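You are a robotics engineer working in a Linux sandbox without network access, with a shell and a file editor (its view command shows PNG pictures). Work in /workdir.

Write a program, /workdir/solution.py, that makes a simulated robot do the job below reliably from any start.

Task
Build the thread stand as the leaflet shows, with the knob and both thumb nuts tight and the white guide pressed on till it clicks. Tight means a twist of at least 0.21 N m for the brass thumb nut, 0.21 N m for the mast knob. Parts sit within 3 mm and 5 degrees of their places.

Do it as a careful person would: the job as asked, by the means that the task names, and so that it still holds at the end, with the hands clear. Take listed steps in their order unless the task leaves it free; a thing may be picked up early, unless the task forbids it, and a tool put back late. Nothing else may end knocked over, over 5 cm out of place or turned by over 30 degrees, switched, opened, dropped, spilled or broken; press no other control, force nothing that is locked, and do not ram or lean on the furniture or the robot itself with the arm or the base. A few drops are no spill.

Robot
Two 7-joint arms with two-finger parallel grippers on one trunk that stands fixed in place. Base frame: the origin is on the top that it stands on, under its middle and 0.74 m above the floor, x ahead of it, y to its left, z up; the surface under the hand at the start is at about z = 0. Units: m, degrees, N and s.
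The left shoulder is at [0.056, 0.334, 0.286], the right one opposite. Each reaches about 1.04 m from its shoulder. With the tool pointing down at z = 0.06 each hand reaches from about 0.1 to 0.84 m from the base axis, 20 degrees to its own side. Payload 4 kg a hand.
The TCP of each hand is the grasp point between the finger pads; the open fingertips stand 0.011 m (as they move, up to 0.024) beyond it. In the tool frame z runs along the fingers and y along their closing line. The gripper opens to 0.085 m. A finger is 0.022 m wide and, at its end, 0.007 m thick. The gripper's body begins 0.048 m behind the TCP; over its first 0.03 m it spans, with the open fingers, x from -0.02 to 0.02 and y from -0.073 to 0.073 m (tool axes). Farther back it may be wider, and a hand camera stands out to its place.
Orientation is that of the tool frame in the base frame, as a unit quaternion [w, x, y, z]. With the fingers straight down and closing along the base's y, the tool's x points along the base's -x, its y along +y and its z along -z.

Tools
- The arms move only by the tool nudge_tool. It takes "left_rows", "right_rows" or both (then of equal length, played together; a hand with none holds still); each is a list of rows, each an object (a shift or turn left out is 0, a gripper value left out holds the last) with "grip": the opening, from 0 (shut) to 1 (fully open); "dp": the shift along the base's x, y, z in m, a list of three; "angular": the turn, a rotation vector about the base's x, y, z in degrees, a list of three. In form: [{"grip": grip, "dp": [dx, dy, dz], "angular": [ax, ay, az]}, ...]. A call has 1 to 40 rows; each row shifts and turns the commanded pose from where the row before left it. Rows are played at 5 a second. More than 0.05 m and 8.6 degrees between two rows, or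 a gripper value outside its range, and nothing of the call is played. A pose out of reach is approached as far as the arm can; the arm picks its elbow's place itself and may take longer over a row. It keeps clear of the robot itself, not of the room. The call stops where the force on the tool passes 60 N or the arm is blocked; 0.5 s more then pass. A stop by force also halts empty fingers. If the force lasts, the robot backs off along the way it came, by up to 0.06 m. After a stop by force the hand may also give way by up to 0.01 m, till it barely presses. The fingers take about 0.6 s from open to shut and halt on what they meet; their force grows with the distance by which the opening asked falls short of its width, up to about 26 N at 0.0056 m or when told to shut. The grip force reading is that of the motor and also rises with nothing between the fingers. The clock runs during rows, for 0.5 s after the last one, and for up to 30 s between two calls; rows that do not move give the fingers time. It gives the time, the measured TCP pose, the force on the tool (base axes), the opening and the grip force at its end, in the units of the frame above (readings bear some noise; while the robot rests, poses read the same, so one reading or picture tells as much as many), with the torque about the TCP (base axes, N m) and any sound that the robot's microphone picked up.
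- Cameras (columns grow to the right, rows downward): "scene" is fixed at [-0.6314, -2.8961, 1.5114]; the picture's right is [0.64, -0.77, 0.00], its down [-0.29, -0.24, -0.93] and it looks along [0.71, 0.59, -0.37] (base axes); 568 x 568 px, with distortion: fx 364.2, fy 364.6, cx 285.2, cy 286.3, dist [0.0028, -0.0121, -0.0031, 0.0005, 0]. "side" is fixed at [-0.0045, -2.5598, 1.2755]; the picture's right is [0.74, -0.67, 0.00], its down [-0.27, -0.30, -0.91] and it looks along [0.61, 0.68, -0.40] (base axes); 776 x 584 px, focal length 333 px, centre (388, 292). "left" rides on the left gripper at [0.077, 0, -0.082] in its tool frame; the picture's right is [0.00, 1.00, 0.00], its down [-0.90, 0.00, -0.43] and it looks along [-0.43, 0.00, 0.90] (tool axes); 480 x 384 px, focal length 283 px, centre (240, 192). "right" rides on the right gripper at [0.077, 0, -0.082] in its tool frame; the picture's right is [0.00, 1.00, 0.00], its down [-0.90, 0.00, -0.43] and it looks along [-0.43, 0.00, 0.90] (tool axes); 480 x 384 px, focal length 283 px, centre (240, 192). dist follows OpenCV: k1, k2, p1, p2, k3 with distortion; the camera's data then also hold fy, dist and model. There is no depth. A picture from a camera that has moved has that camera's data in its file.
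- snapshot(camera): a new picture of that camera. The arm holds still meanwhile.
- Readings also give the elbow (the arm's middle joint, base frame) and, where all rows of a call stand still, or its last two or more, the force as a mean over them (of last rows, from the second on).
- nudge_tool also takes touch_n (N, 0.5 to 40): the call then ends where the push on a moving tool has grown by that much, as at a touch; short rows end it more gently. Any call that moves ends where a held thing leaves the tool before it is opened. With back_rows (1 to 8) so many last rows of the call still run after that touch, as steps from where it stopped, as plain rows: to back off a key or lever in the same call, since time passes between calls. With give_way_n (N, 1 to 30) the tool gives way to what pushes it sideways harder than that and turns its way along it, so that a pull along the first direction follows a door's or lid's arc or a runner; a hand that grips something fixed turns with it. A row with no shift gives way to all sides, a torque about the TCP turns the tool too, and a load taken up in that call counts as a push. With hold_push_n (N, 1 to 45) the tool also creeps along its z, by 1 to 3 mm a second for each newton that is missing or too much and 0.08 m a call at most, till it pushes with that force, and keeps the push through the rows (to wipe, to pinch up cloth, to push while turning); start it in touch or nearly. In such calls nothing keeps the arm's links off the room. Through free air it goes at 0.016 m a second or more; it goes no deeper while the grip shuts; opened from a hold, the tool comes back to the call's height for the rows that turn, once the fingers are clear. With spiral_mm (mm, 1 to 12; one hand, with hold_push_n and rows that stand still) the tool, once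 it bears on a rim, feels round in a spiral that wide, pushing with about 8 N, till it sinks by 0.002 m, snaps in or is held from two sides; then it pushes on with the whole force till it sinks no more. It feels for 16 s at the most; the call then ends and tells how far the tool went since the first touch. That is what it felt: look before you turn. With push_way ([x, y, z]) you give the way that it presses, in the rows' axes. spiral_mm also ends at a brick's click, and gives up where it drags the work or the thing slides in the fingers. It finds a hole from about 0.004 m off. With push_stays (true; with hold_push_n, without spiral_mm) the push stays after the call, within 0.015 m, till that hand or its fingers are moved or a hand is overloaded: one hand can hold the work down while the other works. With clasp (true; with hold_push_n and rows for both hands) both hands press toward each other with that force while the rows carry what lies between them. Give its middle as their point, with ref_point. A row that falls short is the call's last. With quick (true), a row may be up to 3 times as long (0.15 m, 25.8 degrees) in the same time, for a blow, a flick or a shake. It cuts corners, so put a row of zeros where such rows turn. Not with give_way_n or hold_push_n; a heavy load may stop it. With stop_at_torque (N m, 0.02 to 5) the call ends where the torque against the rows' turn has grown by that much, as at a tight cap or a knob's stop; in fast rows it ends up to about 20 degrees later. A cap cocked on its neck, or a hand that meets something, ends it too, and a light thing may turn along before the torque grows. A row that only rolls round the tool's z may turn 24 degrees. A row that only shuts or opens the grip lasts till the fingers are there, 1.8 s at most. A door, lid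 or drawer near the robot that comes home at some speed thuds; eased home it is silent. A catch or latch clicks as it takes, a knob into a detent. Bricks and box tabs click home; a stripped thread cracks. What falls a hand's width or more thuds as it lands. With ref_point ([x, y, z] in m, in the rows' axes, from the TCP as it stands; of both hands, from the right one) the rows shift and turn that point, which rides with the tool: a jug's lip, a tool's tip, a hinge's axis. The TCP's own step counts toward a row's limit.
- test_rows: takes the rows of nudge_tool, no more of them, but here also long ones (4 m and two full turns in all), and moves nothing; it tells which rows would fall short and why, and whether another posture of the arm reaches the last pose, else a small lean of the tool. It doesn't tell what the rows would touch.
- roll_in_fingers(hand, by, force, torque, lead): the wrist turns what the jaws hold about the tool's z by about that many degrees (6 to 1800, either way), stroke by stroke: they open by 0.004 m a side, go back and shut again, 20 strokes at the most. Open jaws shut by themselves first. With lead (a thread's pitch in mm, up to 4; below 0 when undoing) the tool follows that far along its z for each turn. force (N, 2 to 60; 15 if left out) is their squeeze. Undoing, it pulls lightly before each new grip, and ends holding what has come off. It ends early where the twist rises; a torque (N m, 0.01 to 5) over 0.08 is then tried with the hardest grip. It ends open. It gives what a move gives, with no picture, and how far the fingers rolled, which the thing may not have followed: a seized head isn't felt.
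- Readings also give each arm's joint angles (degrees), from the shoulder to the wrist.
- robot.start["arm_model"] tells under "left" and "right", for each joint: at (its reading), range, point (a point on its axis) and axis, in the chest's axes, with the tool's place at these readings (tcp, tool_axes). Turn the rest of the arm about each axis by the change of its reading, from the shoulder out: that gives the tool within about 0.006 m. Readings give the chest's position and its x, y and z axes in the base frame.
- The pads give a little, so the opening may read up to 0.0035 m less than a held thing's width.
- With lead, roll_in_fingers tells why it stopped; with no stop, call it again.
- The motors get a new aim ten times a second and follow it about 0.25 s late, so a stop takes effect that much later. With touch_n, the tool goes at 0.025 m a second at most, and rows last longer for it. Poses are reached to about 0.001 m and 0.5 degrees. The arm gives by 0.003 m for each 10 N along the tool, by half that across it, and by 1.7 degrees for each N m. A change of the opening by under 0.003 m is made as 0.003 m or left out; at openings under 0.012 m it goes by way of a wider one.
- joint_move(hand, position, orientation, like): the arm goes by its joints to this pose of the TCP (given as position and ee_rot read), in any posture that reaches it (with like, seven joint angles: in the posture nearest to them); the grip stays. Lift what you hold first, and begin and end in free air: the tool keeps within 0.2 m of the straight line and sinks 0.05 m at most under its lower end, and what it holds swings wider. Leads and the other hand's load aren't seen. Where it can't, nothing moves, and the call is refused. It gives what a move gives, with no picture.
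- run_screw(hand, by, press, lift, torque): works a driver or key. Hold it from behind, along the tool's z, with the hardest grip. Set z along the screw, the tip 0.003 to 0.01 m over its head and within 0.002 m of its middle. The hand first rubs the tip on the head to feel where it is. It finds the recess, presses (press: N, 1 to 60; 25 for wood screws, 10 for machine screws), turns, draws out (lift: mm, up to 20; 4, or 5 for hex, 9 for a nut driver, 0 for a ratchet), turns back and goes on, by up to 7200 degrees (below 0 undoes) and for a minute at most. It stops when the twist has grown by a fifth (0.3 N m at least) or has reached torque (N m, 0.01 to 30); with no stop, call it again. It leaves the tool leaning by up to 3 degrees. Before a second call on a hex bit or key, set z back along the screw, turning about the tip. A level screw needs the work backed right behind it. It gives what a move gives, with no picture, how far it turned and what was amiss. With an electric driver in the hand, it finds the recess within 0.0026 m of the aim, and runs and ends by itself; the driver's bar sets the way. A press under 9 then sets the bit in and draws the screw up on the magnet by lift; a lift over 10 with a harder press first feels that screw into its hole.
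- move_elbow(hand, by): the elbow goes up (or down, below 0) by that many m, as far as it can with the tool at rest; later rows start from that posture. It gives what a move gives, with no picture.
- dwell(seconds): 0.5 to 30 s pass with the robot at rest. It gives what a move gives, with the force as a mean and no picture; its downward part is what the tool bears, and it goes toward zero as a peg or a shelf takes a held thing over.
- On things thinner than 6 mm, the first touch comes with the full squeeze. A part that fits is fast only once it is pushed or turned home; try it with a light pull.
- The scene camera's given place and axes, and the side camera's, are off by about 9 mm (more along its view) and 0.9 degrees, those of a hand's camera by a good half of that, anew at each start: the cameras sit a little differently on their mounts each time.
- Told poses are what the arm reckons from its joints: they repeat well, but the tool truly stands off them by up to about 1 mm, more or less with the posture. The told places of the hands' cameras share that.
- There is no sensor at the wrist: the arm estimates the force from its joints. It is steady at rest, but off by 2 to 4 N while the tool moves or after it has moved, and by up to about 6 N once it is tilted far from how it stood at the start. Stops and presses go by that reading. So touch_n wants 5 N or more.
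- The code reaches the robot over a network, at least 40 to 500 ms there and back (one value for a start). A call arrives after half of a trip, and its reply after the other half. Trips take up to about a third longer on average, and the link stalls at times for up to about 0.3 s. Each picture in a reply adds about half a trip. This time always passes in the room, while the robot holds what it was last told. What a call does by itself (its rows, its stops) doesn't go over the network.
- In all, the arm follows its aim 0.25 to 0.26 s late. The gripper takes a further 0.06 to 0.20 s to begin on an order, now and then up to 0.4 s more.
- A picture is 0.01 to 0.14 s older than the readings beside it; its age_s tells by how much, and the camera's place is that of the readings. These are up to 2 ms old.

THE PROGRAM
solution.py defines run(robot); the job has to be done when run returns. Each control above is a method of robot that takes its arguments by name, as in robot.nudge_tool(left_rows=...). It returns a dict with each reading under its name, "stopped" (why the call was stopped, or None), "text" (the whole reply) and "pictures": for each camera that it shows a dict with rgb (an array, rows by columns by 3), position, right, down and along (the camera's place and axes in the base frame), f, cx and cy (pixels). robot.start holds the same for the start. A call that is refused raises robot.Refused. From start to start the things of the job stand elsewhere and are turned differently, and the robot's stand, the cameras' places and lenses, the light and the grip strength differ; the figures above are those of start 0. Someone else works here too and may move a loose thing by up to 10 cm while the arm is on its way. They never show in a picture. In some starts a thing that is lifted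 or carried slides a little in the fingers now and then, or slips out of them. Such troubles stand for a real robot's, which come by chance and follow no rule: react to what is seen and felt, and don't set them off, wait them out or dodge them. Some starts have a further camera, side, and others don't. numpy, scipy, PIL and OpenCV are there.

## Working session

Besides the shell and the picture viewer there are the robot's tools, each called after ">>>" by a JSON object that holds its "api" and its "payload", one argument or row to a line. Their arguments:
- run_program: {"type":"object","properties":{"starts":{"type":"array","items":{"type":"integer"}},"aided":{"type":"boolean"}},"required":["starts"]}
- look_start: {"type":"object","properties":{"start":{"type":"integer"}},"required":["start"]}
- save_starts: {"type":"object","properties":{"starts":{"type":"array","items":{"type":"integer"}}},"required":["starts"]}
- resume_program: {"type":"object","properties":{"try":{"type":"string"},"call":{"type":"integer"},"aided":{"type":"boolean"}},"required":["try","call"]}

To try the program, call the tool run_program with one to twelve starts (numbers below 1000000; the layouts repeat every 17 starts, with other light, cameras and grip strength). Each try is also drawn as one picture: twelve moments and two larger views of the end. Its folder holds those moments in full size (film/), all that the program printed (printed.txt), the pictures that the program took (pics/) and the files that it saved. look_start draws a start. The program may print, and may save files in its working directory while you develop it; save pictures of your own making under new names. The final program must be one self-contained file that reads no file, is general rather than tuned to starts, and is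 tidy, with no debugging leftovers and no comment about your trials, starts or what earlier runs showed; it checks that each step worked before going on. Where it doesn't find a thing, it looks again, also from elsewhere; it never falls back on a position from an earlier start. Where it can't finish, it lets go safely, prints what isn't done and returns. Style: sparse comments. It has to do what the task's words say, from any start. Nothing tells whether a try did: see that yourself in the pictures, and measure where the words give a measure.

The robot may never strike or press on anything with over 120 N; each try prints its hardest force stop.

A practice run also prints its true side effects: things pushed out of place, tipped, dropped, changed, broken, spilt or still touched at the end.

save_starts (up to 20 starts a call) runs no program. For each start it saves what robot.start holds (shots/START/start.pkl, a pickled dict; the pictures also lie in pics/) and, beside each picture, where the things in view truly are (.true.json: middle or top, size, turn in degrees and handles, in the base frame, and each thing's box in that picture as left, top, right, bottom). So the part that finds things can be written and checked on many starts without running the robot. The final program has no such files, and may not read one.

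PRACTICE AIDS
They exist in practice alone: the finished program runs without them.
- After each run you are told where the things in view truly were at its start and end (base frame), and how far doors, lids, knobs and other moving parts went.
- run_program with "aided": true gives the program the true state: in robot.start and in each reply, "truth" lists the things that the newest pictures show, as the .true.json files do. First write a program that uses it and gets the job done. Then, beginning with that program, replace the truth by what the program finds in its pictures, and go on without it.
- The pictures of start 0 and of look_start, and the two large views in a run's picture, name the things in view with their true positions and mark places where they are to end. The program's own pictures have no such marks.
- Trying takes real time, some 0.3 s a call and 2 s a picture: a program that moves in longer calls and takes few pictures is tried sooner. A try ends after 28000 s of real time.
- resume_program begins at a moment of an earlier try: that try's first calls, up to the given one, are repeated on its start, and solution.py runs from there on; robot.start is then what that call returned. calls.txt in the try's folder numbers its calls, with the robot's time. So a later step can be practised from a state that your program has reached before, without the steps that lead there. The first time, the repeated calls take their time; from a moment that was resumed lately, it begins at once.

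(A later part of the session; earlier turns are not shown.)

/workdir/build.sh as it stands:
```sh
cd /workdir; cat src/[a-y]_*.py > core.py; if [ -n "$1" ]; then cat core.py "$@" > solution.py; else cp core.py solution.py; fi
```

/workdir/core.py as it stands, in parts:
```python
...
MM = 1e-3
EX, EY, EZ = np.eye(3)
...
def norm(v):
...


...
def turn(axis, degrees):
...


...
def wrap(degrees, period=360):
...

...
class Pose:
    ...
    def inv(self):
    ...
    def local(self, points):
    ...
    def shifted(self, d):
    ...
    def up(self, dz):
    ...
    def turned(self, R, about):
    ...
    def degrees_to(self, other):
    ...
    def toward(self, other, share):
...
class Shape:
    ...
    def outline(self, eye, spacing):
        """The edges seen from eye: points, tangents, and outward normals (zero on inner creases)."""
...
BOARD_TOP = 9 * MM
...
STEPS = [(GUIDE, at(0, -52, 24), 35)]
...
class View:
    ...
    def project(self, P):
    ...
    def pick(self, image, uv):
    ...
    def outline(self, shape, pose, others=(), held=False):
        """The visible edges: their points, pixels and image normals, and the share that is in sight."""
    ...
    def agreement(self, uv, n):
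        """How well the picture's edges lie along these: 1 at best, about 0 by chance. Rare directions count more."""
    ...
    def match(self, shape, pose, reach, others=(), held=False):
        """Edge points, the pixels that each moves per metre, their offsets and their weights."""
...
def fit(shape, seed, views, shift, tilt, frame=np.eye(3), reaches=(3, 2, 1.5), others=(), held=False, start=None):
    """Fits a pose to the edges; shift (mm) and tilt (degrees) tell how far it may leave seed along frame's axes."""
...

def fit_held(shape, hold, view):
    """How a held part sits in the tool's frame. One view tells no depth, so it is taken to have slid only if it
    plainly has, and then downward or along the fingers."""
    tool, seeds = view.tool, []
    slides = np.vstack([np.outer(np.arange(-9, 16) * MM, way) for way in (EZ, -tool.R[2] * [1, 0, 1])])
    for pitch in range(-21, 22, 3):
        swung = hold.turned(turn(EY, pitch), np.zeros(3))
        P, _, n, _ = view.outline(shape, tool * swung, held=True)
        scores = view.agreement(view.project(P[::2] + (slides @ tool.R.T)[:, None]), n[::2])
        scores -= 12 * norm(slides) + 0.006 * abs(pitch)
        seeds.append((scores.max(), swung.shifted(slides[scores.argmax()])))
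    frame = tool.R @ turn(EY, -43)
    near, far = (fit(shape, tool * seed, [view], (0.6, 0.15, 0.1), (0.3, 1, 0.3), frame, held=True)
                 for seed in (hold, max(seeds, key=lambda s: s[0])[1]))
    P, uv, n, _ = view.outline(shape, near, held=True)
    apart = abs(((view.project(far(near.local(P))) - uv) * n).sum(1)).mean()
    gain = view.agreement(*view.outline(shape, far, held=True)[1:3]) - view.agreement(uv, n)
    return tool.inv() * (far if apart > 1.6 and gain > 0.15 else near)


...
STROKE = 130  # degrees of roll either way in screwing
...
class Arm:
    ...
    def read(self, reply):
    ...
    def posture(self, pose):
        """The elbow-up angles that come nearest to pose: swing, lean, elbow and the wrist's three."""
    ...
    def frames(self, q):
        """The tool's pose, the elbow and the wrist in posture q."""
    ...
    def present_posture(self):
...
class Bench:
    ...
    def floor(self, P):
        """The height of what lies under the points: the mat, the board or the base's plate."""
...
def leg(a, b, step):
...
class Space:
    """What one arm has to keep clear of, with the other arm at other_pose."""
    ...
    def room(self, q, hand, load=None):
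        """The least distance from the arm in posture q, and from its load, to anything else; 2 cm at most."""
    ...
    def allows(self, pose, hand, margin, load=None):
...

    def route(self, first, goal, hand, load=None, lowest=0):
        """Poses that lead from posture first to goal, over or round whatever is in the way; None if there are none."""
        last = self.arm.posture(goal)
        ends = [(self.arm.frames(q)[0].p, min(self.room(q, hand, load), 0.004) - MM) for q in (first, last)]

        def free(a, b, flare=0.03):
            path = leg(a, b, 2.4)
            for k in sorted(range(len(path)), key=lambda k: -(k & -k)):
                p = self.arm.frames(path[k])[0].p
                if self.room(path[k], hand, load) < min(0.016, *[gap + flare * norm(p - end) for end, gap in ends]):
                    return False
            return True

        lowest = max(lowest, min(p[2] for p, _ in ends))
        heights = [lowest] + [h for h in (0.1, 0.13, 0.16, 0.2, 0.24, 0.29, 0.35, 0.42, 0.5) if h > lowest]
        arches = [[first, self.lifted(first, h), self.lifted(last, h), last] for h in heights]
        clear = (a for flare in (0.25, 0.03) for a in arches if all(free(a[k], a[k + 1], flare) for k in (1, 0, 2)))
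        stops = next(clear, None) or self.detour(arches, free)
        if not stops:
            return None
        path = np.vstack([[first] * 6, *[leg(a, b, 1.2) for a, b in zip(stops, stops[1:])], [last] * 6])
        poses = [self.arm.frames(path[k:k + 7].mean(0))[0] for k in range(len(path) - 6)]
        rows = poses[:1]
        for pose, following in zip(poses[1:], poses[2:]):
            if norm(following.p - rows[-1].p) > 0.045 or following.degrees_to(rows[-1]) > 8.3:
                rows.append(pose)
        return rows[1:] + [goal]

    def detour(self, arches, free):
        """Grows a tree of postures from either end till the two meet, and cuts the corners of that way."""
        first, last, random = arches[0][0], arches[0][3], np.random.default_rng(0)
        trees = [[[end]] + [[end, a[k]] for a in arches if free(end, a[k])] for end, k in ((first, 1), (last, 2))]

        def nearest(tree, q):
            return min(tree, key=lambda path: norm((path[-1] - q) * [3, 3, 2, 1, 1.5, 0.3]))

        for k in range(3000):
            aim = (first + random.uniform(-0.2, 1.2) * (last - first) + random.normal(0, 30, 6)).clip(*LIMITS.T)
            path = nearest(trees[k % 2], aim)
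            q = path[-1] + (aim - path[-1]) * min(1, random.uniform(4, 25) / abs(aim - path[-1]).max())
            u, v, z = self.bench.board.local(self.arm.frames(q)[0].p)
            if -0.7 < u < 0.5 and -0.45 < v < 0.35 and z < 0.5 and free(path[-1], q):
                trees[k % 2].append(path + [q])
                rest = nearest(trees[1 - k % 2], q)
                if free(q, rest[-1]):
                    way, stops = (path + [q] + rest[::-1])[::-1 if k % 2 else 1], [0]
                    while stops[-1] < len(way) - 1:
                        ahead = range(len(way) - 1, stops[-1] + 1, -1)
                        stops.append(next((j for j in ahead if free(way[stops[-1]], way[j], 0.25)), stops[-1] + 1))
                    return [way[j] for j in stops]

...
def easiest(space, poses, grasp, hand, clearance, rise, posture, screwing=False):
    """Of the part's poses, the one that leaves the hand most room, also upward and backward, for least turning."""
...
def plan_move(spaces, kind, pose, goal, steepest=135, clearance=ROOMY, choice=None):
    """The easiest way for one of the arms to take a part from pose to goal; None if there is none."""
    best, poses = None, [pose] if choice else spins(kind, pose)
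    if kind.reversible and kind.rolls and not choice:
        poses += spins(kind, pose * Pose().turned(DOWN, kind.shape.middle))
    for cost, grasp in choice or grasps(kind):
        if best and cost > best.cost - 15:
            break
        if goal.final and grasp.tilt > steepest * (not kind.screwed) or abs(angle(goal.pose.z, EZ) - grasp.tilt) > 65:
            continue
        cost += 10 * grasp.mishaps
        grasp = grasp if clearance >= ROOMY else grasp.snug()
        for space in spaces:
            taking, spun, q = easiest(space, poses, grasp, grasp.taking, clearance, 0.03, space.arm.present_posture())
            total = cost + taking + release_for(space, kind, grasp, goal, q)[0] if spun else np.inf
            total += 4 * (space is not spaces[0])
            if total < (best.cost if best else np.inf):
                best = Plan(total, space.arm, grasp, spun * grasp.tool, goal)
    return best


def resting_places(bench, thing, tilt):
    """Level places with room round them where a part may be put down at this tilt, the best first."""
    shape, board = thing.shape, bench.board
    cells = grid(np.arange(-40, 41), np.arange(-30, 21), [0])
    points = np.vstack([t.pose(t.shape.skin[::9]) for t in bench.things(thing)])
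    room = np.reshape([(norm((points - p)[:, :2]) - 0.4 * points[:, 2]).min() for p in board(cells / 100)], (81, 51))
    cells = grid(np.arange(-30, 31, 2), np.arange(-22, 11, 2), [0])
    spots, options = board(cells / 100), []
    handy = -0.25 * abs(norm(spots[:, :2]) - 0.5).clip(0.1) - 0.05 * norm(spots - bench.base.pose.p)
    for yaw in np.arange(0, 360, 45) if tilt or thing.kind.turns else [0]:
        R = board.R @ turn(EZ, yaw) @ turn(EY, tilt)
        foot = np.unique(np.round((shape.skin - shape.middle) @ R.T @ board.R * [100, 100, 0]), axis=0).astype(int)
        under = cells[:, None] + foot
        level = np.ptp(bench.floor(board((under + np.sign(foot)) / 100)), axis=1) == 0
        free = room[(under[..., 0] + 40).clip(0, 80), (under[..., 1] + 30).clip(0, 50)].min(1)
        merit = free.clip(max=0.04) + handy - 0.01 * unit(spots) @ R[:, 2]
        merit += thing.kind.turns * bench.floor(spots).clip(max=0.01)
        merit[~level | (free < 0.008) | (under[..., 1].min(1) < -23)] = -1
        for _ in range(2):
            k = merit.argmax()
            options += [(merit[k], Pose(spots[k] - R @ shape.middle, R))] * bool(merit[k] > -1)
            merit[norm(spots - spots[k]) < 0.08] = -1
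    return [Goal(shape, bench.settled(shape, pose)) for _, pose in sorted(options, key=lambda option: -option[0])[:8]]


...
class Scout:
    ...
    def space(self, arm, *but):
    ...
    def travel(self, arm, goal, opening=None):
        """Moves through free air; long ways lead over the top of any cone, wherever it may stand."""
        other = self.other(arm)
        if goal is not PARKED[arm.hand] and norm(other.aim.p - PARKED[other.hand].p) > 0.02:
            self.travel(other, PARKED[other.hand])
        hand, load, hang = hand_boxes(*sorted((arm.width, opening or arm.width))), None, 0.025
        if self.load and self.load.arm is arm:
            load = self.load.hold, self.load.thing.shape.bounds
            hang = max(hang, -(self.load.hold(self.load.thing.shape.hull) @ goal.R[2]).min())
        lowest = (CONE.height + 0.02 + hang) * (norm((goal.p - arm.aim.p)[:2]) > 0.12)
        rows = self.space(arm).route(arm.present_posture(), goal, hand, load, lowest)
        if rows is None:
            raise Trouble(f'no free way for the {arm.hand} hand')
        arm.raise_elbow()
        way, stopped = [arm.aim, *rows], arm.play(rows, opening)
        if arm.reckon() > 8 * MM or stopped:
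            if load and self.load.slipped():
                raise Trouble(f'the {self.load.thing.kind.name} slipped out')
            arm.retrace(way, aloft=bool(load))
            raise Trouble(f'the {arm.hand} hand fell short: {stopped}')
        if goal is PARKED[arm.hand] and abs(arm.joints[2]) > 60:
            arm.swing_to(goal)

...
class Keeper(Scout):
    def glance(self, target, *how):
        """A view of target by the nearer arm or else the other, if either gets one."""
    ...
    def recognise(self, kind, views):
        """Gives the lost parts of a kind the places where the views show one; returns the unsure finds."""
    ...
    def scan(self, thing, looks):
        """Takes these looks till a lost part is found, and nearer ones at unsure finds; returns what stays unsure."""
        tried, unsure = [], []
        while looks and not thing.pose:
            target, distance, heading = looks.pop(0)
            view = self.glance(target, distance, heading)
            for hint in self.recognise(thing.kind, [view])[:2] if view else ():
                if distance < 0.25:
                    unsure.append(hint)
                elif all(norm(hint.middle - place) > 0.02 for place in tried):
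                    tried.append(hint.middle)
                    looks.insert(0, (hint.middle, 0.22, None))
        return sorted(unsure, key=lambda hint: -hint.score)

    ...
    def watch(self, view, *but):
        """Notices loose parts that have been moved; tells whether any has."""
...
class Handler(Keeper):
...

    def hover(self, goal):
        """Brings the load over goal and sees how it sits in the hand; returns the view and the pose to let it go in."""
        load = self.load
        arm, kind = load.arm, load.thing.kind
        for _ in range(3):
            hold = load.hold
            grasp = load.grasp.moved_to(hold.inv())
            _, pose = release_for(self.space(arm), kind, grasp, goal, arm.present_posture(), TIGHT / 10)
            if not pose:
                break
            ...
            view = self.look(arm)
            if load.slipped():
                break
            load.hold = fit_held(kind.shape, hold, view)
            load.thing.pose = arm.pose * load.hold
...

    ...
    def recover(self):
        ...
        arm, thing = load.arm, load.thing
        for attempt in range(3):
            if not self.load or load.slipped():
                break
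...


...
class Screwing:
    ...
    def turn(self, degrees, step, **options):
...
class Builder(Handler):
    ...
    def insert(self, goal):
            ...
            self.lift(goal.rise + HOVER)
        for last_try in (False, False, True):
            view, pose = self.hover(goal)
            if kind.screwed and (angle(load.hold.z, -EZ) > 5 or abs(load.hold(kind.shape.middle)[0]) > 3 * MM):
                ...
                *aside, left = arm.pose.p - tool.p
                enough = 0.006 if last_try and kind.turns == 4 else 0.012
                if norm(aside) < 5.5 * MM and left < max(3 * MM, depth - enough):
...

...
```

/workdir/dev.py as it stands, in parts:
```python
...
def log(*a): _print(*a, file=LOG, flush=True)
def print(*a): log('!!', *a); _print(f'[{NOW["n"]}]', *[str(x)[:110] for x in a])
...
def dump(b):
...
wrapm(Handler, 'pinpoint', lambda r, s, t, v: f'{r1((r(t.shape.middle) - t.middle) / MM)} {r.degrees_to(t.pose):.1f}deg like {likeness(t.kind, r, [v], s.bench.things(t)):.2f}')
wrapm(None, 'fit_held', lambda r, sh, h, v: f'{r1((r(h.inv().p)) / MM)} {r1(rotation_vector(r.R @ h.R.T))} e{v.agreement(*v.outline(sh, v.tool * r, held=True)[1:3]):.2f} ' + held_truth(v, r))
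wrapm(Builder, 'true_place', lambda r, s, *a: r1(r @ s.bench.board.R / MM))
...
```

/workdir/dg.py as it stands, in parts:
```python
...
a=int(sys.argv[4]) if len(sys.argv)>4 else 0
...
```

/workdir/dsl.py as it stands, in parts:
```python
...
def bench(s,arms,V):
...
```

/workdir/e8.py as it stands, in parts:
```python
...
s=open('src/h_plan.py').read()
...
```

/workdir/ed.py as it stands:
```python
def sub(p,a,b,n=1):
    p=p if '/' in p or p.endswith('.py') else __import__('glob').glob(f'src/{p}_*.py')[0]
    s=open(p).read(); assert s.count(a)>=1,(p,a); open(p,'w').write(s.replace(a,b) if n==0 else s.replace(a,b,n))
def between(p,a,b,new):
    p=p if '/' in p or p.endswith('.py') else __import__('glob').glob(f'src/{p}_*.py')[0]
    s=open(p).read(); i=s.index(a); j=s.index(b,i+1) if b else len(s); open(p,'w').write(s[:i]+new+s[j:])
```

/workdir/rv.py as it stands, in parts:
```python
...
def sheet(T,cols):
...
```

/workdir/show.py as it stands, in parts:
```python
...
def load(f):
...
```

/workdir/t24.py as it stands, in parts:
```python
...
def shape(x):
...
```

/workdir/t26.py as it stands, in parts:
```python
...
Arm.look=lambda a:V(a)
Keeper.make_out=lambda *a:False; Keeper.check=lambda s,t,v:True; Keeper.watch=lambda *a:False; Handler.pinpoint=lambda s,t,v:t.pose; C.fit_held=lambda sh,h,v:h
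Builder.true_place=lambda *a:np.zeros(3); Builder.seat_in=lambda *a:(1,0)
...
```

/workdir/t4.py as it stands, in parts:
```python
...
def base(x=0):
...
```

```bash
cd /workdir && cat > t60.py <<'E'
import glob,re,numpy as np,collections
N=collections.Counter(); starts=0
for run in sorted(glob.glob('runs/01[78]_start*')+glob.glob('runs/02[01478]_start*')+glob.glob('runs/029_start*')+glob.glob('runs/03*_start*')):
    try: L=open(run+'/log.txt').read().split('\n')
    except: continue
    kind=None; pick=None; starts+=1; out=[]; n=0
    for i,l in enumerate(L):
        if l.startswith('STEP'): kind=l.split(' after')[0].split()[-1]
        m=re.match(r'   #\d+ t([\d.]+) \w(\d+) (\[.*?\]) F.*? w([\d.]+)',l)
        if l.startswith(' pinpoint') and i+2<len(L):
            g=re.match(r'   #\d+ t([\d.]+) \w1 (\[.*?\])',L[i+2])
            if g: pick=(float(g[1]),np.array(eval(g[2]))); N[kind]+=1; n+=1
        if m and 'held thing left' in l and pick:
            if any(x.startswith('DROP') for x in L[i-1:i+2]): continue
            p=np.array(eval(m[3])); d=p-pick[1]
            nxt=next((re.match(r' (check: \w+|seek:) (.*?) (\[.*?\]) t(\d+)',x) for x in L[i:i+400] if re.match(r' (check: \w+|seek:) (.*?) (\[.*?\]) t(\d+)',x)),None)
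            out.append(f"{kind}#{n} {float(m[1])-pick[0]:.1f}s h{d[2]:.0f} d{np.hypot(*d[:2]):.0f}"+(f" >{np.hypot(*(np.array(eval(nxt[3]))-p)[:2]):.0f}t{nxt[4]}" if nxt else ' >?'))
    if out: print(run[5:].replace('_start','s'),'; '.join(out))
print(starts,dict(N))
E
python3 t60.py
```

```text
017s3 mast#17 1.4s h31 d0 >133t12
017s6 holder#12 2.9s h81 d141 >695t17; cone#17 2.6s h124 d67 >69t1
018s1 arm#25 1.6s h30 d0 >0t0
018s12 spring#8 3.2s h115 d167 >71t90
020s20 nut#14 1.4s h38 d2 >1t0; nut#15 1.7s h40 d2 >1t1; nut#16 10.9s h52 d8 >8t1; nut#17 16.0s h49 d0 >4t1; nut#18 17.2s h52 d6 >5t1; nut#19 12.6s h83 d61 >61t1; nut#20 17.0s h53 d5 >4t1; nut#21 10.3s h37 d3 >4t35; nut#22 1.2s h25 d1 >?
020s26 knob#31 10.2s h23 d403 >28t180
020s27 disc#4 0.0s h0 d0 >5t37; disc#9 1.4s h30 d0 >3t33
020s29 disc#2 2.9s h62 d91 >51t32; disc#6 0.0s h0 d0 >0t0; disc#7 1.2s h25 d1 >3t0; disc#8 0.0s h0 d0 >6t0; holder#27 13.3s h-72 d364 >394t1
021s37 arm#18 2.7s h153 d5 >50t0
021s38 cone#17 4.3s h129 d267 >46t88; mast#22 4.3s h172 d237 >29t91
021s39 holder#16 3.6s h137 d158 >88t95; cone#21 4.5s h116 d321 >65t1
021s48 nut#11 3.4s h127 d89 >86t0
021s50 disc#7 3.7s h63 d152 >85t0; nut#13 3.4s h133 d69 >20t0; holder#18 1.5s h30 d1 >1t0
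024s51 nut#17 2.7s h134 d20 >81t1; nut#18 2.6s h134 d7 >42t0; nut#20 1.3s h40 d1 >2t0; nut#21 1.8s h41 d1 >3t1; nut#22 14.1s h35 d7 >2t33; nut#23 3.0s h83 d104 >70t16
024s55 nut#13 4.4s h129 d76 >50t0
024s57 nut#14 5.0s h124 d117 >15t0; holder#21 4.2s h114 d89 >51t97
024s61 holder#20 3.8s h128 d237 >114t96; holder#21 1.3s h31 d1 >27t98; holder#23 3.7s h91 d130 >?
024s63 mast#28 1.5s h30 d1 >38t90
027s65 disc#6 1.3s h30 d1 >3t43
027s66 disc#6 1.3s h30 d1 >1t0; nut#17 2.9s h128 d70 >115t180; nut#20 3.8s h124 d56 >10t1; cone#29 8.3s h37 d67 >84t96; cone#37 3.4s h92 d1 >?
027s67 nut#12 1.5s h30 d1 >8t16; mast#27 1.6s h30 d1 >0t0
027s69 guide#2 1.6s h30 d0 >12t88; holder#17 1.6s h29 d1 >9t97; holder#23 4.2s h66 d9 >23t97; cone#29 3.1s h39 d2 >11t0
027s74 arm#27 1.3s h31 d0 >1t1; knob#31 4.8s h283 d156 >?
028s77 nut#10 1.4s h30 d0 >1t0
028s81 nut#10 3.3s h166 d120 >?
028s85 nut#12 3.4s h133 d34 >?
028s86 disc#4 1.4s h30 d0 >1t0; nut#13 4.7s h132 d237 >65t0; holder#20 1.4s h30 d0 >2t0
028s87 nut#9 1.6s h30 d1 >6t1
66 {'guide': 142, 'disc': 304, 'spring': 191, 'nut': 225, 'pad': 135, 'holder': 185, 'cone': 163, 'mast': 138, 'arm': 59, 'knob': 77}
```

```bash
cd /workdir && export OMP_NUM_THREADS=1; cat > e5.py <<'E'
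from ed import *
sub('j','''            view = self.glance(target, distance, heading)
            for hint in self.recognise(thing.kind, [view])[:2] if view else ():
''','''            view = self.glance(target, distance, heading)
            if not view:
                continue
            self.watch(view)
            for hint in self.recognise(thing.kind, [view])[:2]:
''')
sub('g','''    def route(self, first, goal, hand, load=None, lowest=0):
        """Poses that lead from posture first to goal, over or round whatever is in the way; None if there are none."""
''','''    def skim(self, arch, hand, load):
        """Lowers an arch as far as there is room under it, so that a part that slips out does not fall far."""
        path = np.vstack([arch[1], leg(arch[1], arch[2], 2.4)])
        tools = [self.arm.frames(q)[0] for q in path]
        ends = [(self.arm.frames(q)[0].p, self.room(q, hand, load) - MM) for q in arch[::3]]

        def clear(tool):
            margin = min(0.019, *[gap + 0.15 * norm((tool.p - end)[:2]) for end, gap in ends])
            bottom = min((tool * load[0])(load[1].corners)[..., 2].min(), tool(hand.corners)[..., 2].min())
            return bottom > BOARD_TOP + 0.026 and self.allows(tool, hand, margin, load)

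        floors = []
        for tool in tools[1:-1]:
            while clear(tool.up(-0.011)):
                tool = tool.up(-0.011)
            floors.append(tool.p[2])
        floors = cv2.dilate(np.array([[ends[0][0][2], *floors, ends[1][0][2]]]), np.ones((1, 3)))
        P = np.array([tool.p for tool in tools])
        sinks = P[:, 2] - (floors - 2 * norm(P[:, None, :2] - P[:, :2])).max(1)
        lowered = [self.arm.posture(tool.up(-max(0, sink))) for tool, sink in zip(tools, sinks)]
        return [arch[0], *(path + wrap(lowered - path)), arch[3]]

    def route(self, first, goal, hand, load=None, lowest=0):
        """Poses that lead from posture first to goal, over or round whatever is in the way; None if there are none."""
''')
between('g','''        stops = next(clear, None) or''','''    def detour(''','''        stops = next(clear, None)
        if stops and load:
            stops = self.skim(stops, hand, load)
        stops = stops or self.detour(arches, free)
        return stops and self.rounded(stops, 0.032 if load else 0.045) + [goal]

    def rounded(self, stops, step):
        """Poses, at most step apart, along the way through these postures, with its corners rounded."""
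        along = np.r_[0, np.cumsum(abs(np.diff(stops, axis=0)).max(1))]
        ticks = np.arange(-7.2, along[-1] + 8.4, 1.2)
        path = np.column_stack([np.interp(ticks, along, joint) for joint in np.transpose(stops)])
        poses = [self.arm.frames(path[k:k + 7].mean(0))[0] for k in range(len(path) - 6)]
        rows = poses[:1]
        for pose, following in zip(poses[1:], poses[2:]):
            if norm(following.p - rows[-1].p) > step or following.degrees_to(rows[-1]) > 8.3:
                rows.append(pose)
        return rows[1:]

''')
sub('i','Moves through free air; long ways lead over the top of any cone, wherever it may stand.','Moves through free air: low with a load, else over the top of any cone, wherever it may stand.')
sub('h','''- 0.05 * norm(spots - bench.base.pose.p)
''','''- 0.05 * norm(spots - bench.base.pose.p)
    handy -= 0.05 * norm(spots - thing.middle) + 0.01 * (bench.floor(spots) == 0)
''')
E
python3 e5.py; sh build.sh; cat > t61.py <<'E'
import sys,time
from core import *
LOG=[]
_r=Space.route
def route(s,first,goal,hand,load=None,lowest=0):
    t=time.time(); rows=_r(s,first,goal,hand,load,lowest); t=time.time()-t
    if load and rows:
        W=[s.arm.frames(first)[0]]+rows
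        z=[(p*load[0])(load[1].corners)[...,2].min()/MM-9 for p in W]
        F=[a.toward(b,k/4) for a,b in zip(W,W[1:]) for k in range(4)]; lag=F[0]; G=[]
        for f in F+[W[-1]]*8: lag=lag.toward(f,0.35); G.append(lag)
        far=[g for g in G if min(norm(g.p-W[0].p),norm(g.p-W[-1].p))>.04]
        LOG.append(f"{len(rows)}r z{np.median(z):.0f}/{max(z):.0f} g{min([s.room(s.arm.posture(g),hand,load) for g in far]+[.02])/MM:.0f}"+(f' {t:.0f}s' if t>2 else ''))
    return rows
Space.route=route
_c=Builder.clear_off
def c(s): print('\n   ',' | '.join(LOG),end=''); LOG.clear(); _c(s)
Builder.clear_off=c
exec(open('t26.py').read())
E
(python3 t61.py 1 13 > o1.txt 2>&1 & python3 t61.py 2 16 > o2.txt 2>&1; wait); cat o1.txt o2.txt
```

```text
s 1 na guide:l58t90>[-152 -128] na guide:r114t60>[-160 -120] humb nut:r43t15>[-220 -100] cork pad:l63t0 cork pad:l101t45>[180  60] e holder:l132t60>[180  80]
    15r z69/114 g20 | 17r z31/36 g16 | 7r z52/70 g19 | 4r z73/87 g20 | 6r z54/84 g20 | 4r z68/73 g18 | 7r z61/81 g20 | 9r z69/78 g18 | 9r z39/77 g20 | 9r z67/121 g12 | 12r z37/80 g20 | 14r z41/77 g20 | 17r z105/130 g15 | 17r z57/156 g14 | 6r z93/103 g11 | 22r z33/44 g20 | 10r z109/113 g20 | 29r z87/151 g13 | 8r z85/115 g20 | 15r z37/113 g20 | 17r z51/136 g18 | 16r z42/162 g20 | 12r z190/280 g20 | 26r z200/279 g17 | robot 813s calls 326 cpu 63s
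s 13 na guide:r111t60>[-160 -120] humb nut:l49t15>[-160 -100] arn cone:r94t60>[-180 -100] D7(1s)
    17r z34/37 g20 | 7r z53/71 g19 | 4r z66/73 g20 | 6r z49/84 g20 | 4r z70/73 g19 | 7r z62/81 g20 | 8r z40/80 g20 | 9r z40/76 g20 | 11r z45/83 g20 | 22r z55/103 g17 | 16r z74/79 g19 | 10r z68/117 g20 | 14r z48/113 g19 | 12r z34/112 g20 | 9r z56/111 g20 | 34r z88/193 g17 | 8r z93/113 g20 | 13r z45/116 g20 | 17r z48/140 g18 | 16r z56/166 g20 | 12r z184/280 g17 | 14r z217/288 g16 | robot 787s calls 309 cpu 56s
s 2 na guide:r112t60 humb nut:l49t15>[-160 -100] ver mast:l98t60>[-111 -120] e holder:l65t30 ver mast:r87t60
    23r z68/105 g20 | 4r z73/87 g20 | 6r z48/84 g20 | 4r z68/73 g18 | 7r z61/81 g20 | 8r z41/81 g20 | 9r z39/77 g20 | 9r z32/81 g20 | 17r z38/81 g12 | 15r z74/90 g20 | 11r z74/116 g20 | 9r z75/116 g20 | 8r z59/110 g20 | 24r z74/90 g16 | 15r z41/108 g20 | 15r z52/111 g20 | 12r z44/115 g20 | 18r z52/130 g17 | 34r z161/164 g20 | 12r z190/280 g20 | 40r z281/291 g10 | robot 789s calls 302 cpu 71s
s 16 na guide:l73t90>[-132 -128] na guide:r113t60>[-140 -120] ver mast:l77t45>[ 269 -120] humb nut:l66t30>[-160 -100] e holder:l55t90>[-153 -120] D3(0s) D3(0s) e holder:r126t60>[-160 -120] arn cone:l51t105>[-124 -200] D4(0s) arn cone:r59t60>[-160 -200] ver mast:l84t45
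    16r z57/82 g20 | 16r z35/36 g20 | 6r z49/67 g19 | 4r z66/73 g20 | 6r z49/84 g20 | 4r z70/73 g19 | 7r z62/81 g20 | 8r z40/80 g20 | 9r z40/76 g20 | 14r z44/83 g20 | 24r z49/84 g13 | 23r z43/57 g20 | 16r z74/79 g19 | 11r z72/116 g20 | 13r z75/117 g20 | 12r z103/114 g20 | 40r z165/331 g19 | 20r z36/38 g20 | 12r z91/109 g20 | 18r z70/128 g12 | 35r z39/55 g20 | 11r z90/112 g20 | 12r z46/115 g20 | 17r z48/140 g18 | 14r z98/166 g17 | 12r z184/280 g17 | 18r z276/287 g20 | robot 922s calls 360 cpu 100s
```

```bash
cd /workdir && export OMP_NUM_THREADS=1; cat > e6.py <<'E'
from ed import *
sub('h','''            taking, spun, q = easiest(space, poses, grasp, grasp.taking, clearance, 0.03, space.arm.present_posture())
''','''            posture = space.arm.present_posture()
            if kind.screwed and goal.final:
                posture[5] = -STROKE
            taking, spun, q = easiest(space, poses, grasp, grasp.taking, clearance, 0.03, posture)
''')
E
python3 e6.py; sh build.sh; cat > t62.py <<'E'
from rv import *
import collections
IX=pickle.load(open('index.pkl','rb')); last={}; base={}
for r,n,tag,step,T in IX:
    for name,c,t in T:
        if 'base' in name: base[r]=c
        if step>=15: last[r,name,round(c[0]/.05),round(c[2],2)]=(c,t,base.get(r))
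R=collections.defaultdict(list)
for (r,name,*_),(c,t,b) in last.items():
    if name not in kinds or b is None: continue
    B=Pose((*b[:2],.009),turn(EZ,45)); d=min(norm((B*p).p[:2]-c[:2]) for k,p,_ in STEPS if k.name==name)
    if d<.008: R[name].append((round(d/MM,1),t,r))
for k,x in R.items(): print(k,len(x),np.median([a[0] for a in x]),[(float(a),c) for a,b,c in sorted(x)[-3:]],max(min(a[1],180-a[1]) for a in x))
E
python3 t62.py; python3 dg.py 028s86 15 20; python3 dg.py 028s77 7 16;  python3 dg.py 028s77 8 14
```

```text
cone holder 39 0.3 [(1.3, '027s68'), (1.3, '027s69'), (1.7, '020s26')] 0
cork pad 40 0.7 [(1.3, '027s69'), (1.3, '027s71'), (1.6, '027s68')] 0
purple yarn cone 20 1.15 [(1.7, '024s58'), (1.7, '027s69'), (2.1, '024s55')] 0
tension disc 40 0.5 [(1.1, '027s65'), (1.1, '027s69'), (1.2, '017s3')] 0
orange yarn cone 20 1.0 [(1.3, '020s29'), (1.6, '027s69'), (1.7, '020s26')] 0
china guide 20 0.3 [(0.8, '024s59'), (0.8, '027s64'), (1.1, '017s8')] 0
brass thumb nut 36 0.6 [(1.1, '027s68'), (1.1, '027s69'), (1.2, '017s3')] 0
tension spring 40 1.0 [(1.8, '027s65'), (1.8, '027s71'), (2.0, '020s28')] 0
green mast 37 0.7 [(2.3, '020s24'), (2.3, '027s69'), (2.3, '020s28')] 7
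silver mast 36 0.9 [(1.7, '027s64'), (1.7, '027s68'), (2.3, '024s58')] 2
guide arm 36 0.7 [(1.7, '024s53'), (1.7, '024s62'), (1.7, '027s68')] 1
mast knob 31 0.7 [(1.7, '020s24'), (1.7, '024s58'), (3.0, '020s24')] 29
STEP 15 green mast after call 443 t1061.5 cpu 99
v117 check: True green mast [-344,-109,66] t0 s0.00R
plan: right cost 5 tilt 0 to [-0,32,17]
v119 fit_held: [0,-0,0] [-0,0,-0] e0.59
lower: left 25.0 of 19,off [0,-0]
v120 fit_held: [-0,0,-0] [0,-0,-0] e0.66
lower: left 21.0 of 19,off [-0,-0]
v121 fit_held: [-0,-0,-0] [-0,0,-0] e0.43
lower: left 18.2 of 19,off [-0,-0]
!! the green mast does not go on
follow_base: [0,0,0] 0.0
v131 seek: green mast [21,95,19] t98 s0.59 (13s)
v132 check: False green mast [21,94,18] t103 s0.59L
v133 check: False green mast [22,93,16] t105 s0.58L
v136 make_out: True at [21,94,18] green mast [21,94,17] t106 s0.59 (8s)
plan: right cost 79 tilt 90 to [-135,-120,9]
v138 fit_held: [-0,-0,-0] [0,-0,-0] e0.89
lower: left -0.6 of 0,off [0,0]
v139 check: False green mast [-198,-120,9] t90 s0.72
v140 check: True green mast [-199,-120,9] t90 s0.73 
(24 lines)
STEP 7 nut after call 168 t333.7 cpu 58
v54 check: True nut [-311,-13,7] t1 s0.88
plan: right cost 21 tilt 0 to [-66,-52,50]
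!! the nut did not come up
follow_base: [0,0,0] 0.0
v57 seek: nut [-311,-12,7] t0 s0.85
v58 check: True nut [-311,-12,7] t2 s0.91
plan: right cost 31 tilt 0 to [-66,-52,50]
!! the grip on the nut is amiss
follow_base: [0,0,0] 0.0
v61 seek: nut [-237,54,6] t0 s0.85
v62 check: True nut [-238,54,7] t0 s0.91
plan: right cost 30 tilt 0 to [-66,-52,50]
v64 fit_held: [-0,0,-0] [-0,0,-0] e0.86
lower: left 6.0 of 7,off [0,-0]
tighten: False turned 1153 range -130 130 
(18 lines)
STEP 8 nut after call 240 t531.1 cpu 62
v66 check: False nut [417,-148,-1] t15 s0.87L
v67 check: False nut [417,-148,-1] t15 s0.89L
plan: none (8s)
plan: left cost 64 tilt 15 to [-140,-140,0]
plan: left cost 64 tilt 15 to [-140,-140,0]
plan: left cost 76 tilt 45 to [-91,-148,9]
v68 check: True silver mast [345,-110,70] t1 s0.00R
plan: left cost 76 tilt 45 to [-91,-148,9]
v70 fit_held: [0,0,0] [-0,0,-0] e0.75
lower: left -0.3 of 0,off [0,-0]
v71 check: False silver mast [-139,-100,9] t90 s0.56
v72 check: False nut [417,-146,-1] t2 s0.90
v73 check: True nut [417,-146,-2] t2 s0.88 
(32 lines)
```

```bash
cd /workdir && export OMP_NUM_THREADS=1; sed -n '/STEP 15/,/follow_base/p' runs/028_start86/log.txt | cut -c1-250 | sed 's/J3,7 [-0-9,]* e[0-9.]*//' | tail -n +7; python3 rv.py 028_start86 3 1 119 120 121
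```

```text
   #447 t1071.1 r2 [-345.0, -110.0, 175.3] F[1.0, -0.3, 1.3] w31.6   
   view 118 #448 take
 pinpoint: [-0.1, -0.0, -0.2] 0.1deg like 0.68 
   #449 t1074.5 r12 [-344.7, -110.2, 124.7] F[-0.2, -0.8, 0.8] w31.6  {'touch_n': 9} 
   #450 t1075.8 r1 [-344.5, -110.2, 124.9] F[-0.1, -0.8, 1.1] w18.1   
   #451 t1077.3 r4 [-344.9, -110.4, 155.6] F[0.9, -1.6, -2.3] w18.1   
   #452 t1081.5 r16 [0.1, 32.0, 174.9] F[-0.2, -0.6, -1.8] w18.1   
   view 119 #453 hover
 fit_held: [0.2, -0.0, 0.3] [-0.3, 0.2, -0.0] e0.59  
 true_place: [0.1, -0.5, 0.0] 
   #454 t1083.9 r14 [0.4, 31.4, 167.6] F[0.9, 0.3, 0.6] w18.1  {'touch_n': 7} {'stopped': 'row 6 (: the force on the tool changed by as much as was asked; the', 'stopped in row': "the force on the tool changed by as much as was asked
 lower: left 25.0 of 19.2, off [0.2, -0.2] 
   #455 t1101.2 r8 [0.7, 31.3, 165.2] F[-0.3, 0.9, 8.5] w18.1  {'hold_push_n': 10, 'spiral_mm': 4} {'the right tool': '[0.0005, 0.0, -0.0023]'}
   #456 t1118.1 r8 [1.1, 31.7, 163.3] F[-1.3, -1.1, 6.2] w18.1  {'hold_push_n': 10, 'spiral_mm': 4} {'the right tool': '[-0.0001, 0.0004, -0.0021]'}
   #457 t1119.4 r3 [0.7, 29.4, 172.2] F[1.7, 0.1, -2.5] w18.1   
   #458 t1120.4 r1 [0.1, 32.2, 176.0] F[1.6, 0.8, -1.0] w18.1   
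   view 120 #459 hover
 fit_held: [-0.1, 0.1, -0.1] [0.2, -0.7, -0.2] e0.66  
 true_place: [0.1, -0.3, 0.0] 
   #460 t1123.4 r15 [-0.1, 31.6, 163.5] F[0.9, -1.4, 0.4] w18.1  {'touch_n': 7} {'stopped': 'row 10 : the force on the tool changed by as much as was asked; the', 'stopped in row': "the force on the tool changed by as much as was ask
 lower: left 21.0 of 19.2, off [-0.1, -0.4] 
   #461 t1140.9 r8 [0.7, 32.1, 161.7] F[-2.6, -0.3, 6.0] w18.1  {'hold_push_n': 10, 'spiral_mm': 4} {'the right tool': '[0.0004, 0.0008, -0.0015]'}
   #462 t1157.8 r8 [0.3, 32.3, 160.4] F[-1.8, -0.9, 4.7] w18.1  {'hold_push_n': 10, 'spiral_mm': 4} {'the right tool': '[0.0, 0.0001, -0.0014]'}
   #463 t1159.3 r4 [0.7, 30.3, 172.5] F[0.8, 0.7, -1.4] w18.1   
   #464 t1160.3 r1 [-0.6, 32.5, 174.9] F[2.3, 0.8, -2.0] w18.1   
   view 121 #465 hover
 fit_held: [-0.4, -0.1, -0.4] [-0.3, 0.2, -0.1] e0.43  
 true_place: [0.0, -0.5, 0.0] 
   #466 t1163.3 r15 [-0.1, 32.0, 160.4] F[0.0, -0.4, 1.6] w18.1  {'touch_n': 7} {'stopped': 'row 10 : the force on the tool changed by as much as was asked; the', 'stopped in row': "the force on the tool changed by as much as was ask
 lower: left 18.2 of 19.2, off [-0.2, -0.1] 
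   #467 t1180.6 r8 [0.4, 31.8, 159.3] F[-2.5, -0.6, 7.4] w18.1  {'hold_push_n': 10, 'spiral_mm': 4} {'the right tool': '[0.0008, 0.0002, -0.0011]'}
   #468 t1197.5 r8 [0.8, 31.4, 158.2] F[-2.1, 1.3, 5.4] w18.1  {'hold_push_n': 10, 'spiral_mm': 4} {'the right tool': '[0.0004, -0.0001, -0.0012]'}
   #469 t1199.0 r4 [-0.3, 30.7, 172.0] F[1.8, 0.4, -1.0] w18.1   
!! the green mast does not go on
   #470 t1200.2 r2 [-0.5, 30.6, 191.8] F[0.2, -1.4, -1.4] w18.1   
   #471 t1201.7 r2 [-0.8, 30.2, 211.3] F[2.0, 0.5, -4.7] w18.1   
   #472 t1203.3 r2 [-0.6, 30.0, 231.4] F[1.0, -0.2, -2.4] w18.1   
   #473 t1207.8 r40 [-0.4, 30.1, 158.1] F[-0.2, -1.4, 0.4] w18.1  {'touch_n': 6} {'stopped': 'row 17 : the force on the tool changed by as much as was asked; the', 'stopped in row': "the force on the tool changed by as much as was as
   #474 t1209.0 r1 [-0.4, 30.2, 158.0] F[-0.1, -1.5, 0.0] w32.3   
   #475 t1210.1 r2 [-0.8, 30.8, 188.0] F[0.2, -0.5, -0.5] w32.3   
   #476 t1215.7 r23 [-478.4, -296.4, 291.4] F[1.8, 0.0, -0.2] w32.3   
   #477 t1219.6 l12 [9.1, -2.2, 236.6] F[-0.5, -1.8, 0.0] w85.3   
   view 122 #478 look_at
 follow_base: [0.0, 0.0, 0.0] 0.0 
```

View /workdir/v.png

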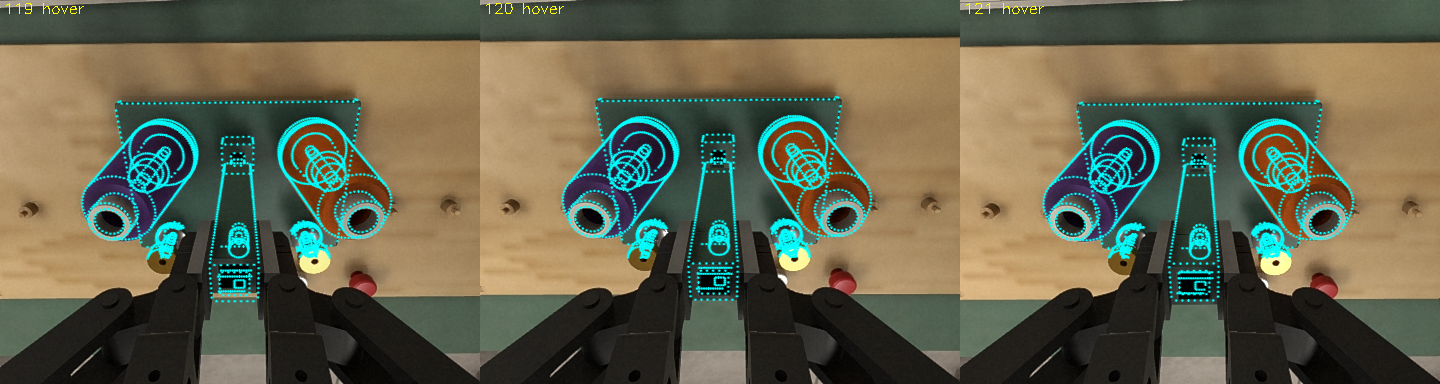

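```bash
cd /workdir && export OMP_NUM_THREADS=1; cat > t63.py <<'E'
from rv import *
T=[]
for n,over in ((119,0),(119,1),(120,1),(121,0),(121,1)):
    v=load('runs/028_start86',n); S=4; x0,y0=205,125
    im=cv2.resize(np.ascontiguousarray(v.rgb[y0:y0+200,x0:x0+64,::-1]),None,fx=S,fy=S,interpolation=cv2.INTER_CUBIC); im=(255*(im/255.)**.6).astype(np.uint8)
    for p in (v.outline(v.held.shape,v.tool*v.hold,(),True)[1]+.5-[x0,y0])*S-.5 if over else (): cv2.circle(im,(int(p[0]*8),int(p[1]*8)),7,(0,0,255),-1,cv2.LINE_AA,3)
    T.append(im)
    best=[]
    for dz in range(-8,11,1):
        for pitch in np.arange(-8,9,1.):
            for dx in (-2,-1,0,1,2):
                h=v.hold.turned(turn(EY,pitch),np.zeros(3)).shifted(np.array([dx,0,dz])*MM)
                if over: best.append((round(float(v.agreement(*v.outline(v.held.shape,v.tool*h,held=True)[1:3])),2),dz,float(pitch),dx))
    print(n,sorted(best)[-5:])
sheet(T,5)
E
python3 t63.py
```

```text
119 []
119 [(0.72, 4, 0.0, 0), (0.74, 5, 1.0, -1), (0.74, 6, -1.0, -2), (0.78, 6, 0.0, -2), (0.79, 5, 0.0, -1)]
120 [(0.7, -2, -3.0, 2), (0.71, 0, -2.0, -1), (0.72, -1, -3.0, 1), (0.73, 1, -2.0, -1), (0.75, 2, -2.0, -2)]
121 []
121 [(0.71, -3, -3.0, 1), (0.72, -4, -4.0, 2), (0.72, 0, -2.0, -2), (0.74, -2, -3.0, 0), (0.76, -1, -3.0, -1)]
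```

View /workdir/v.png

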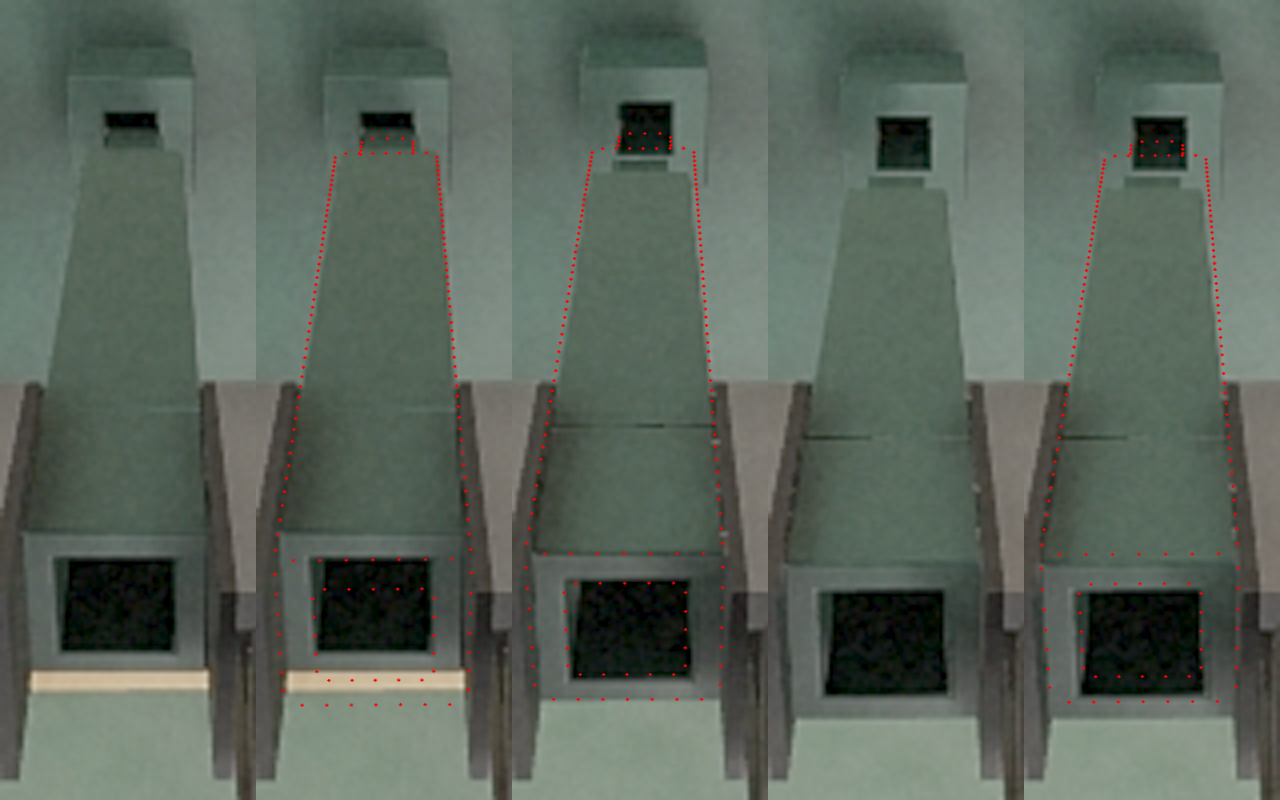

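```bash
cd /workdir && export OMP_NUM_THREADS=1; cat > t64.py <<'E'
import glob,re,collections,numpy as np,pickle
R=collections.defaultdict(collections.Counter); H=[]
for run in sorted(glob.glob('runs/018_start*')+glob.glob('runs/02[014789]_start*')+glob.glob('runs/03*_start*')):
    try: L=open(run+'/log.txt').read().split('\n')
    except: continue
    kind=None; nth=0
    for i,l in enumerate(L):
        if l.startswith('STEP'): kind=' '.join(l.split(' after')[0].split()[2:])
        if l.startswith(' pinpoint'): nth=0
        if l.startswith('   view'): v=int(l.split()[1])
        m=re.match(r' lower: left (\S+) of (\S+),',l)
        if m and float(m[2])>0:
            a,b=float(m[1]),float(m[2]); nth+=1; sp=0; again=False
            for x in L[i+1:i+9]:
                if 'spiral' in x: sp+=1
                if x.startswith('   view') or x.startswith('!!'): again='let_go' not in x; break
            if 'nut' in kind or 'knob' in kind: again=False
            H.append((run,v,kind,nth,a-b,again))
            R[kind][('1st ' if nth==1 else 're ')+('fail' if again else f'sp{sp}')]+=1
            if nth==1 and a-b>2: R[kind][f'early{a-b:.0f}'+'F'*again]+=1
for k,x in R.items(): print(k,dict(sorted(x.items())))
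pickle.dump(H,open('hov.pkl','wb'))
E
python3 t64.py
```

```text
china guide {'1st sp0': 43, '1st sp1': 17}
tension disc {'1st sp0': 226, '1st sp1': 14}
tension spring {'1st fail': 1, '1st sp0': 79, '1st sp1': 32, '1st sp2': 4, 're fail': 1, 're sp0': 1}
brass thumb nut {'1st sp0': 115, 'early11': 1, 'early15': 3, 'early3': 1, 're sp0': 9}
cork pad {'1st sp0': 99, '1st sp1': 3}
cone holder {'1st fail': 2, '1st sp0': 101, 're fail': 4}
purple yarn cone {'1st fail': 3, '1st sp0': 48, '1st sp1': 1, '1st sp2': 1, 're fail': 4, 're sp2': 1}
orange yarn cone {'1st sp0': 48}
green mast {'1st fail': 2, '1st sp0': 42, '1st sp1': 5, 'early5': 1, 'early6F': 1, 're fail': 2, 're sp0': 1}
silver mast {'1st fail': 1, '1st sp0': 47, 're fail': 2}
guide arm {'1st sp0': 46}
mast knob {'1st sp0': 46, 'early3': 2}
```

```bash
cd /workdir && export OMP_NUM_THREADS=1; cp core.py core_old.py; cat > e7.py <<'E'
from ed import *
between('d','def fit_held(',None,'''def fit_held(shape, hold, view, jolted):
    """How a held part sits in the tool's frame. One view tells no depth, so it is taken to have slid only if it
    plainly has, and then downward or along the fingers; less is asked of one that has been jolted."""
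    tool, seeds = view.tool, []
    slides = np.vstack([np.outer(np.arange(-9, 16) * MM, way) for way in (EZ, -tool.R[2] * [1, 0, 1])])
    for pitch in range(-21, 22, 1 if shape.radius > 0.05 else 3):
        swung = hold.turned(turn(EY, pitch), np.zeros(3))
        P, _, n, _ = view.outline(shape, tool * swung, held=True)
        scores = view.agreement(view.project(P[::2] + (slides @ tool.R.T)[:, None]), n[::2])
        scores -= 12 * norm(slides) + 0.006 * abs(pitch)
        seeds.append((scores.max(), swung.shifted(slides[scores.argmax()])))
    frame = tool.R @ turn(EY, -43)
    near, far = (fit(shape, tool * seed, [view], (0.6, 0.15, 0.1), (0.3, 1, 0.3), frame, held=True)
                 for seed in (hold, max(seeds, key=lambda s: s[0])[1]))
    P, uv, n, _ = view.outline(shape, near, held=True)
    apart = np.sum(abs(((view.project(far(near.local(P))) - uv) * n).sum(1)) > 2.5)
    gain = view.agreement(*view.outline(shape, far, held=True)[1:3]) - view.agreement(uv, n)
    return tool.inv() * (far if apart > 5 and gain > (0.06 if jolted else 0.15) else near)
''')
sub('k','    def hover(self, goal):','    def hover(self, goal, jolted=False):')
sub('k','fit_held(kind.shape, hold, view)','fit_held(kind.shape, hold, view, jolted)')
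sub('l','''        for last_try in (False, False, True):
            view, pose = self.hover(goal)''','''        for attempt in range(3):
            view, pose = self.hover(goal, jolted=attempt > 0)''')
sub('l','0.006 if last_try and','0.006 if attempt == 2 and')
sub('dev.py',"lambda r, sh, h, v: f'","lambda r, sh, h, v, *a: f'")
sub('t26.py',"lambda sh,h,v:h","lambda sh,h,v,j:h")
E
python3 e7.py; sh build.sh; cat > t65.py <<'E'
from rv import *
import core_old as O
H=pickle.load(open('hov.pkl','rb')); k=int(sys.argv[1]); N=0
for run,n,kind,nth,early,again in H[k::2]:
    if run.endswith('t66') and nth>1: continue
    v=load(run,n)
    if not v.held: continue
    sh=v.held.shape; N+=1
    a=O.fit_held(sh,v.hold,v); b=fit_held(sh,v.hold,v,nth>1)
    d=v.tool.R@(b.p-a.p)/MM; d0=v.tool.R@(b.p-v.hold.p)/MM
    if norm(d)>.6 or norm(d0)>2.5:
        c=(v.tool*b)(sh.middle); tr=[np.round((o['centre']-c)/MM) for o in v.truth or [] if o['name']==kind and norm(o['centre']-c)<.025]
        print(run[5:].replace('_start','s'),n,kind[-8:],nth,'F'*again,f'early{early:.0f} moved h{norm(d0[:2]):.1f} z{d0[2]:.1f} vs old {norm(d):.1f}',*tr)
print(N)
E
(python3 t65.py 0 > o1.txt 2>&1 & python3 t65.py 1 > o2.txt 2>&1; wait); cat o1.txt o2.txt | sort
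```

```text
018s2 104 uide arm 1  early-17 moved h1.2 z-2.7 vs old 2.9
018s5 109 ver mast 1  early-18 moved h3.6 z-0.4 vs old 0.0
020s21 102 cork pad 1  early-64 moved h0.5 z-2.7 vs old 0.0 [-1.  0. -1.]
020s24 136 ast knob 1  early3 moved h0.1 z3.0 vs old 0.0 [-2. -2. -0.]
020s25 69 n spring 1  early-0 moved h0.9 z-3.2 vs old 0.0 [ 0. -2.  4.]
021s47 96 arn cone 1  early-64 moved h1.1 z1.7 vs old 2.7
024s54 19 na guide 1  early-8 moved h1.2 z-1.7 vs old 1.7 [-0. -0. -1.]
024s54 67 cork pad 1  early-63 moved h1.5 z2.1 vs old 0.0 [-0. -1.  2.]
024s54 98 een mast 1  early-19 moved h7.6 z0.7 vs old 0.0 [ 1. -0.  1.]
027s64 150 een mast 1  early-19 moved h19.7 z3.3 vs old 21.4 [ 6.  6. -1.]
027s66 68 n spring 1  early-26 moved h3.4 z-0.9 vs old 3.7 [-2. -0.  1.]
027s68 134 ver mast 1  early-20 moved h2.5 z0.3 vs old 0.0 [ 0. -0. -0.]
027s69 149 een mast 1  early-19 moved h2.7 z0.1 vs old 0.0 [ 0. -1.  1.]
028s86 119 een mast 1 F early6 moved h1.2 z-4.1 vs old 4.1
028s86 121 een mast 3 F early-1 moved h6.8 z2.2 vs old 7.2
028s86 146 ver mast 1  early-19 moved h2.8 z0.2 vs old 0.0
522
524
```

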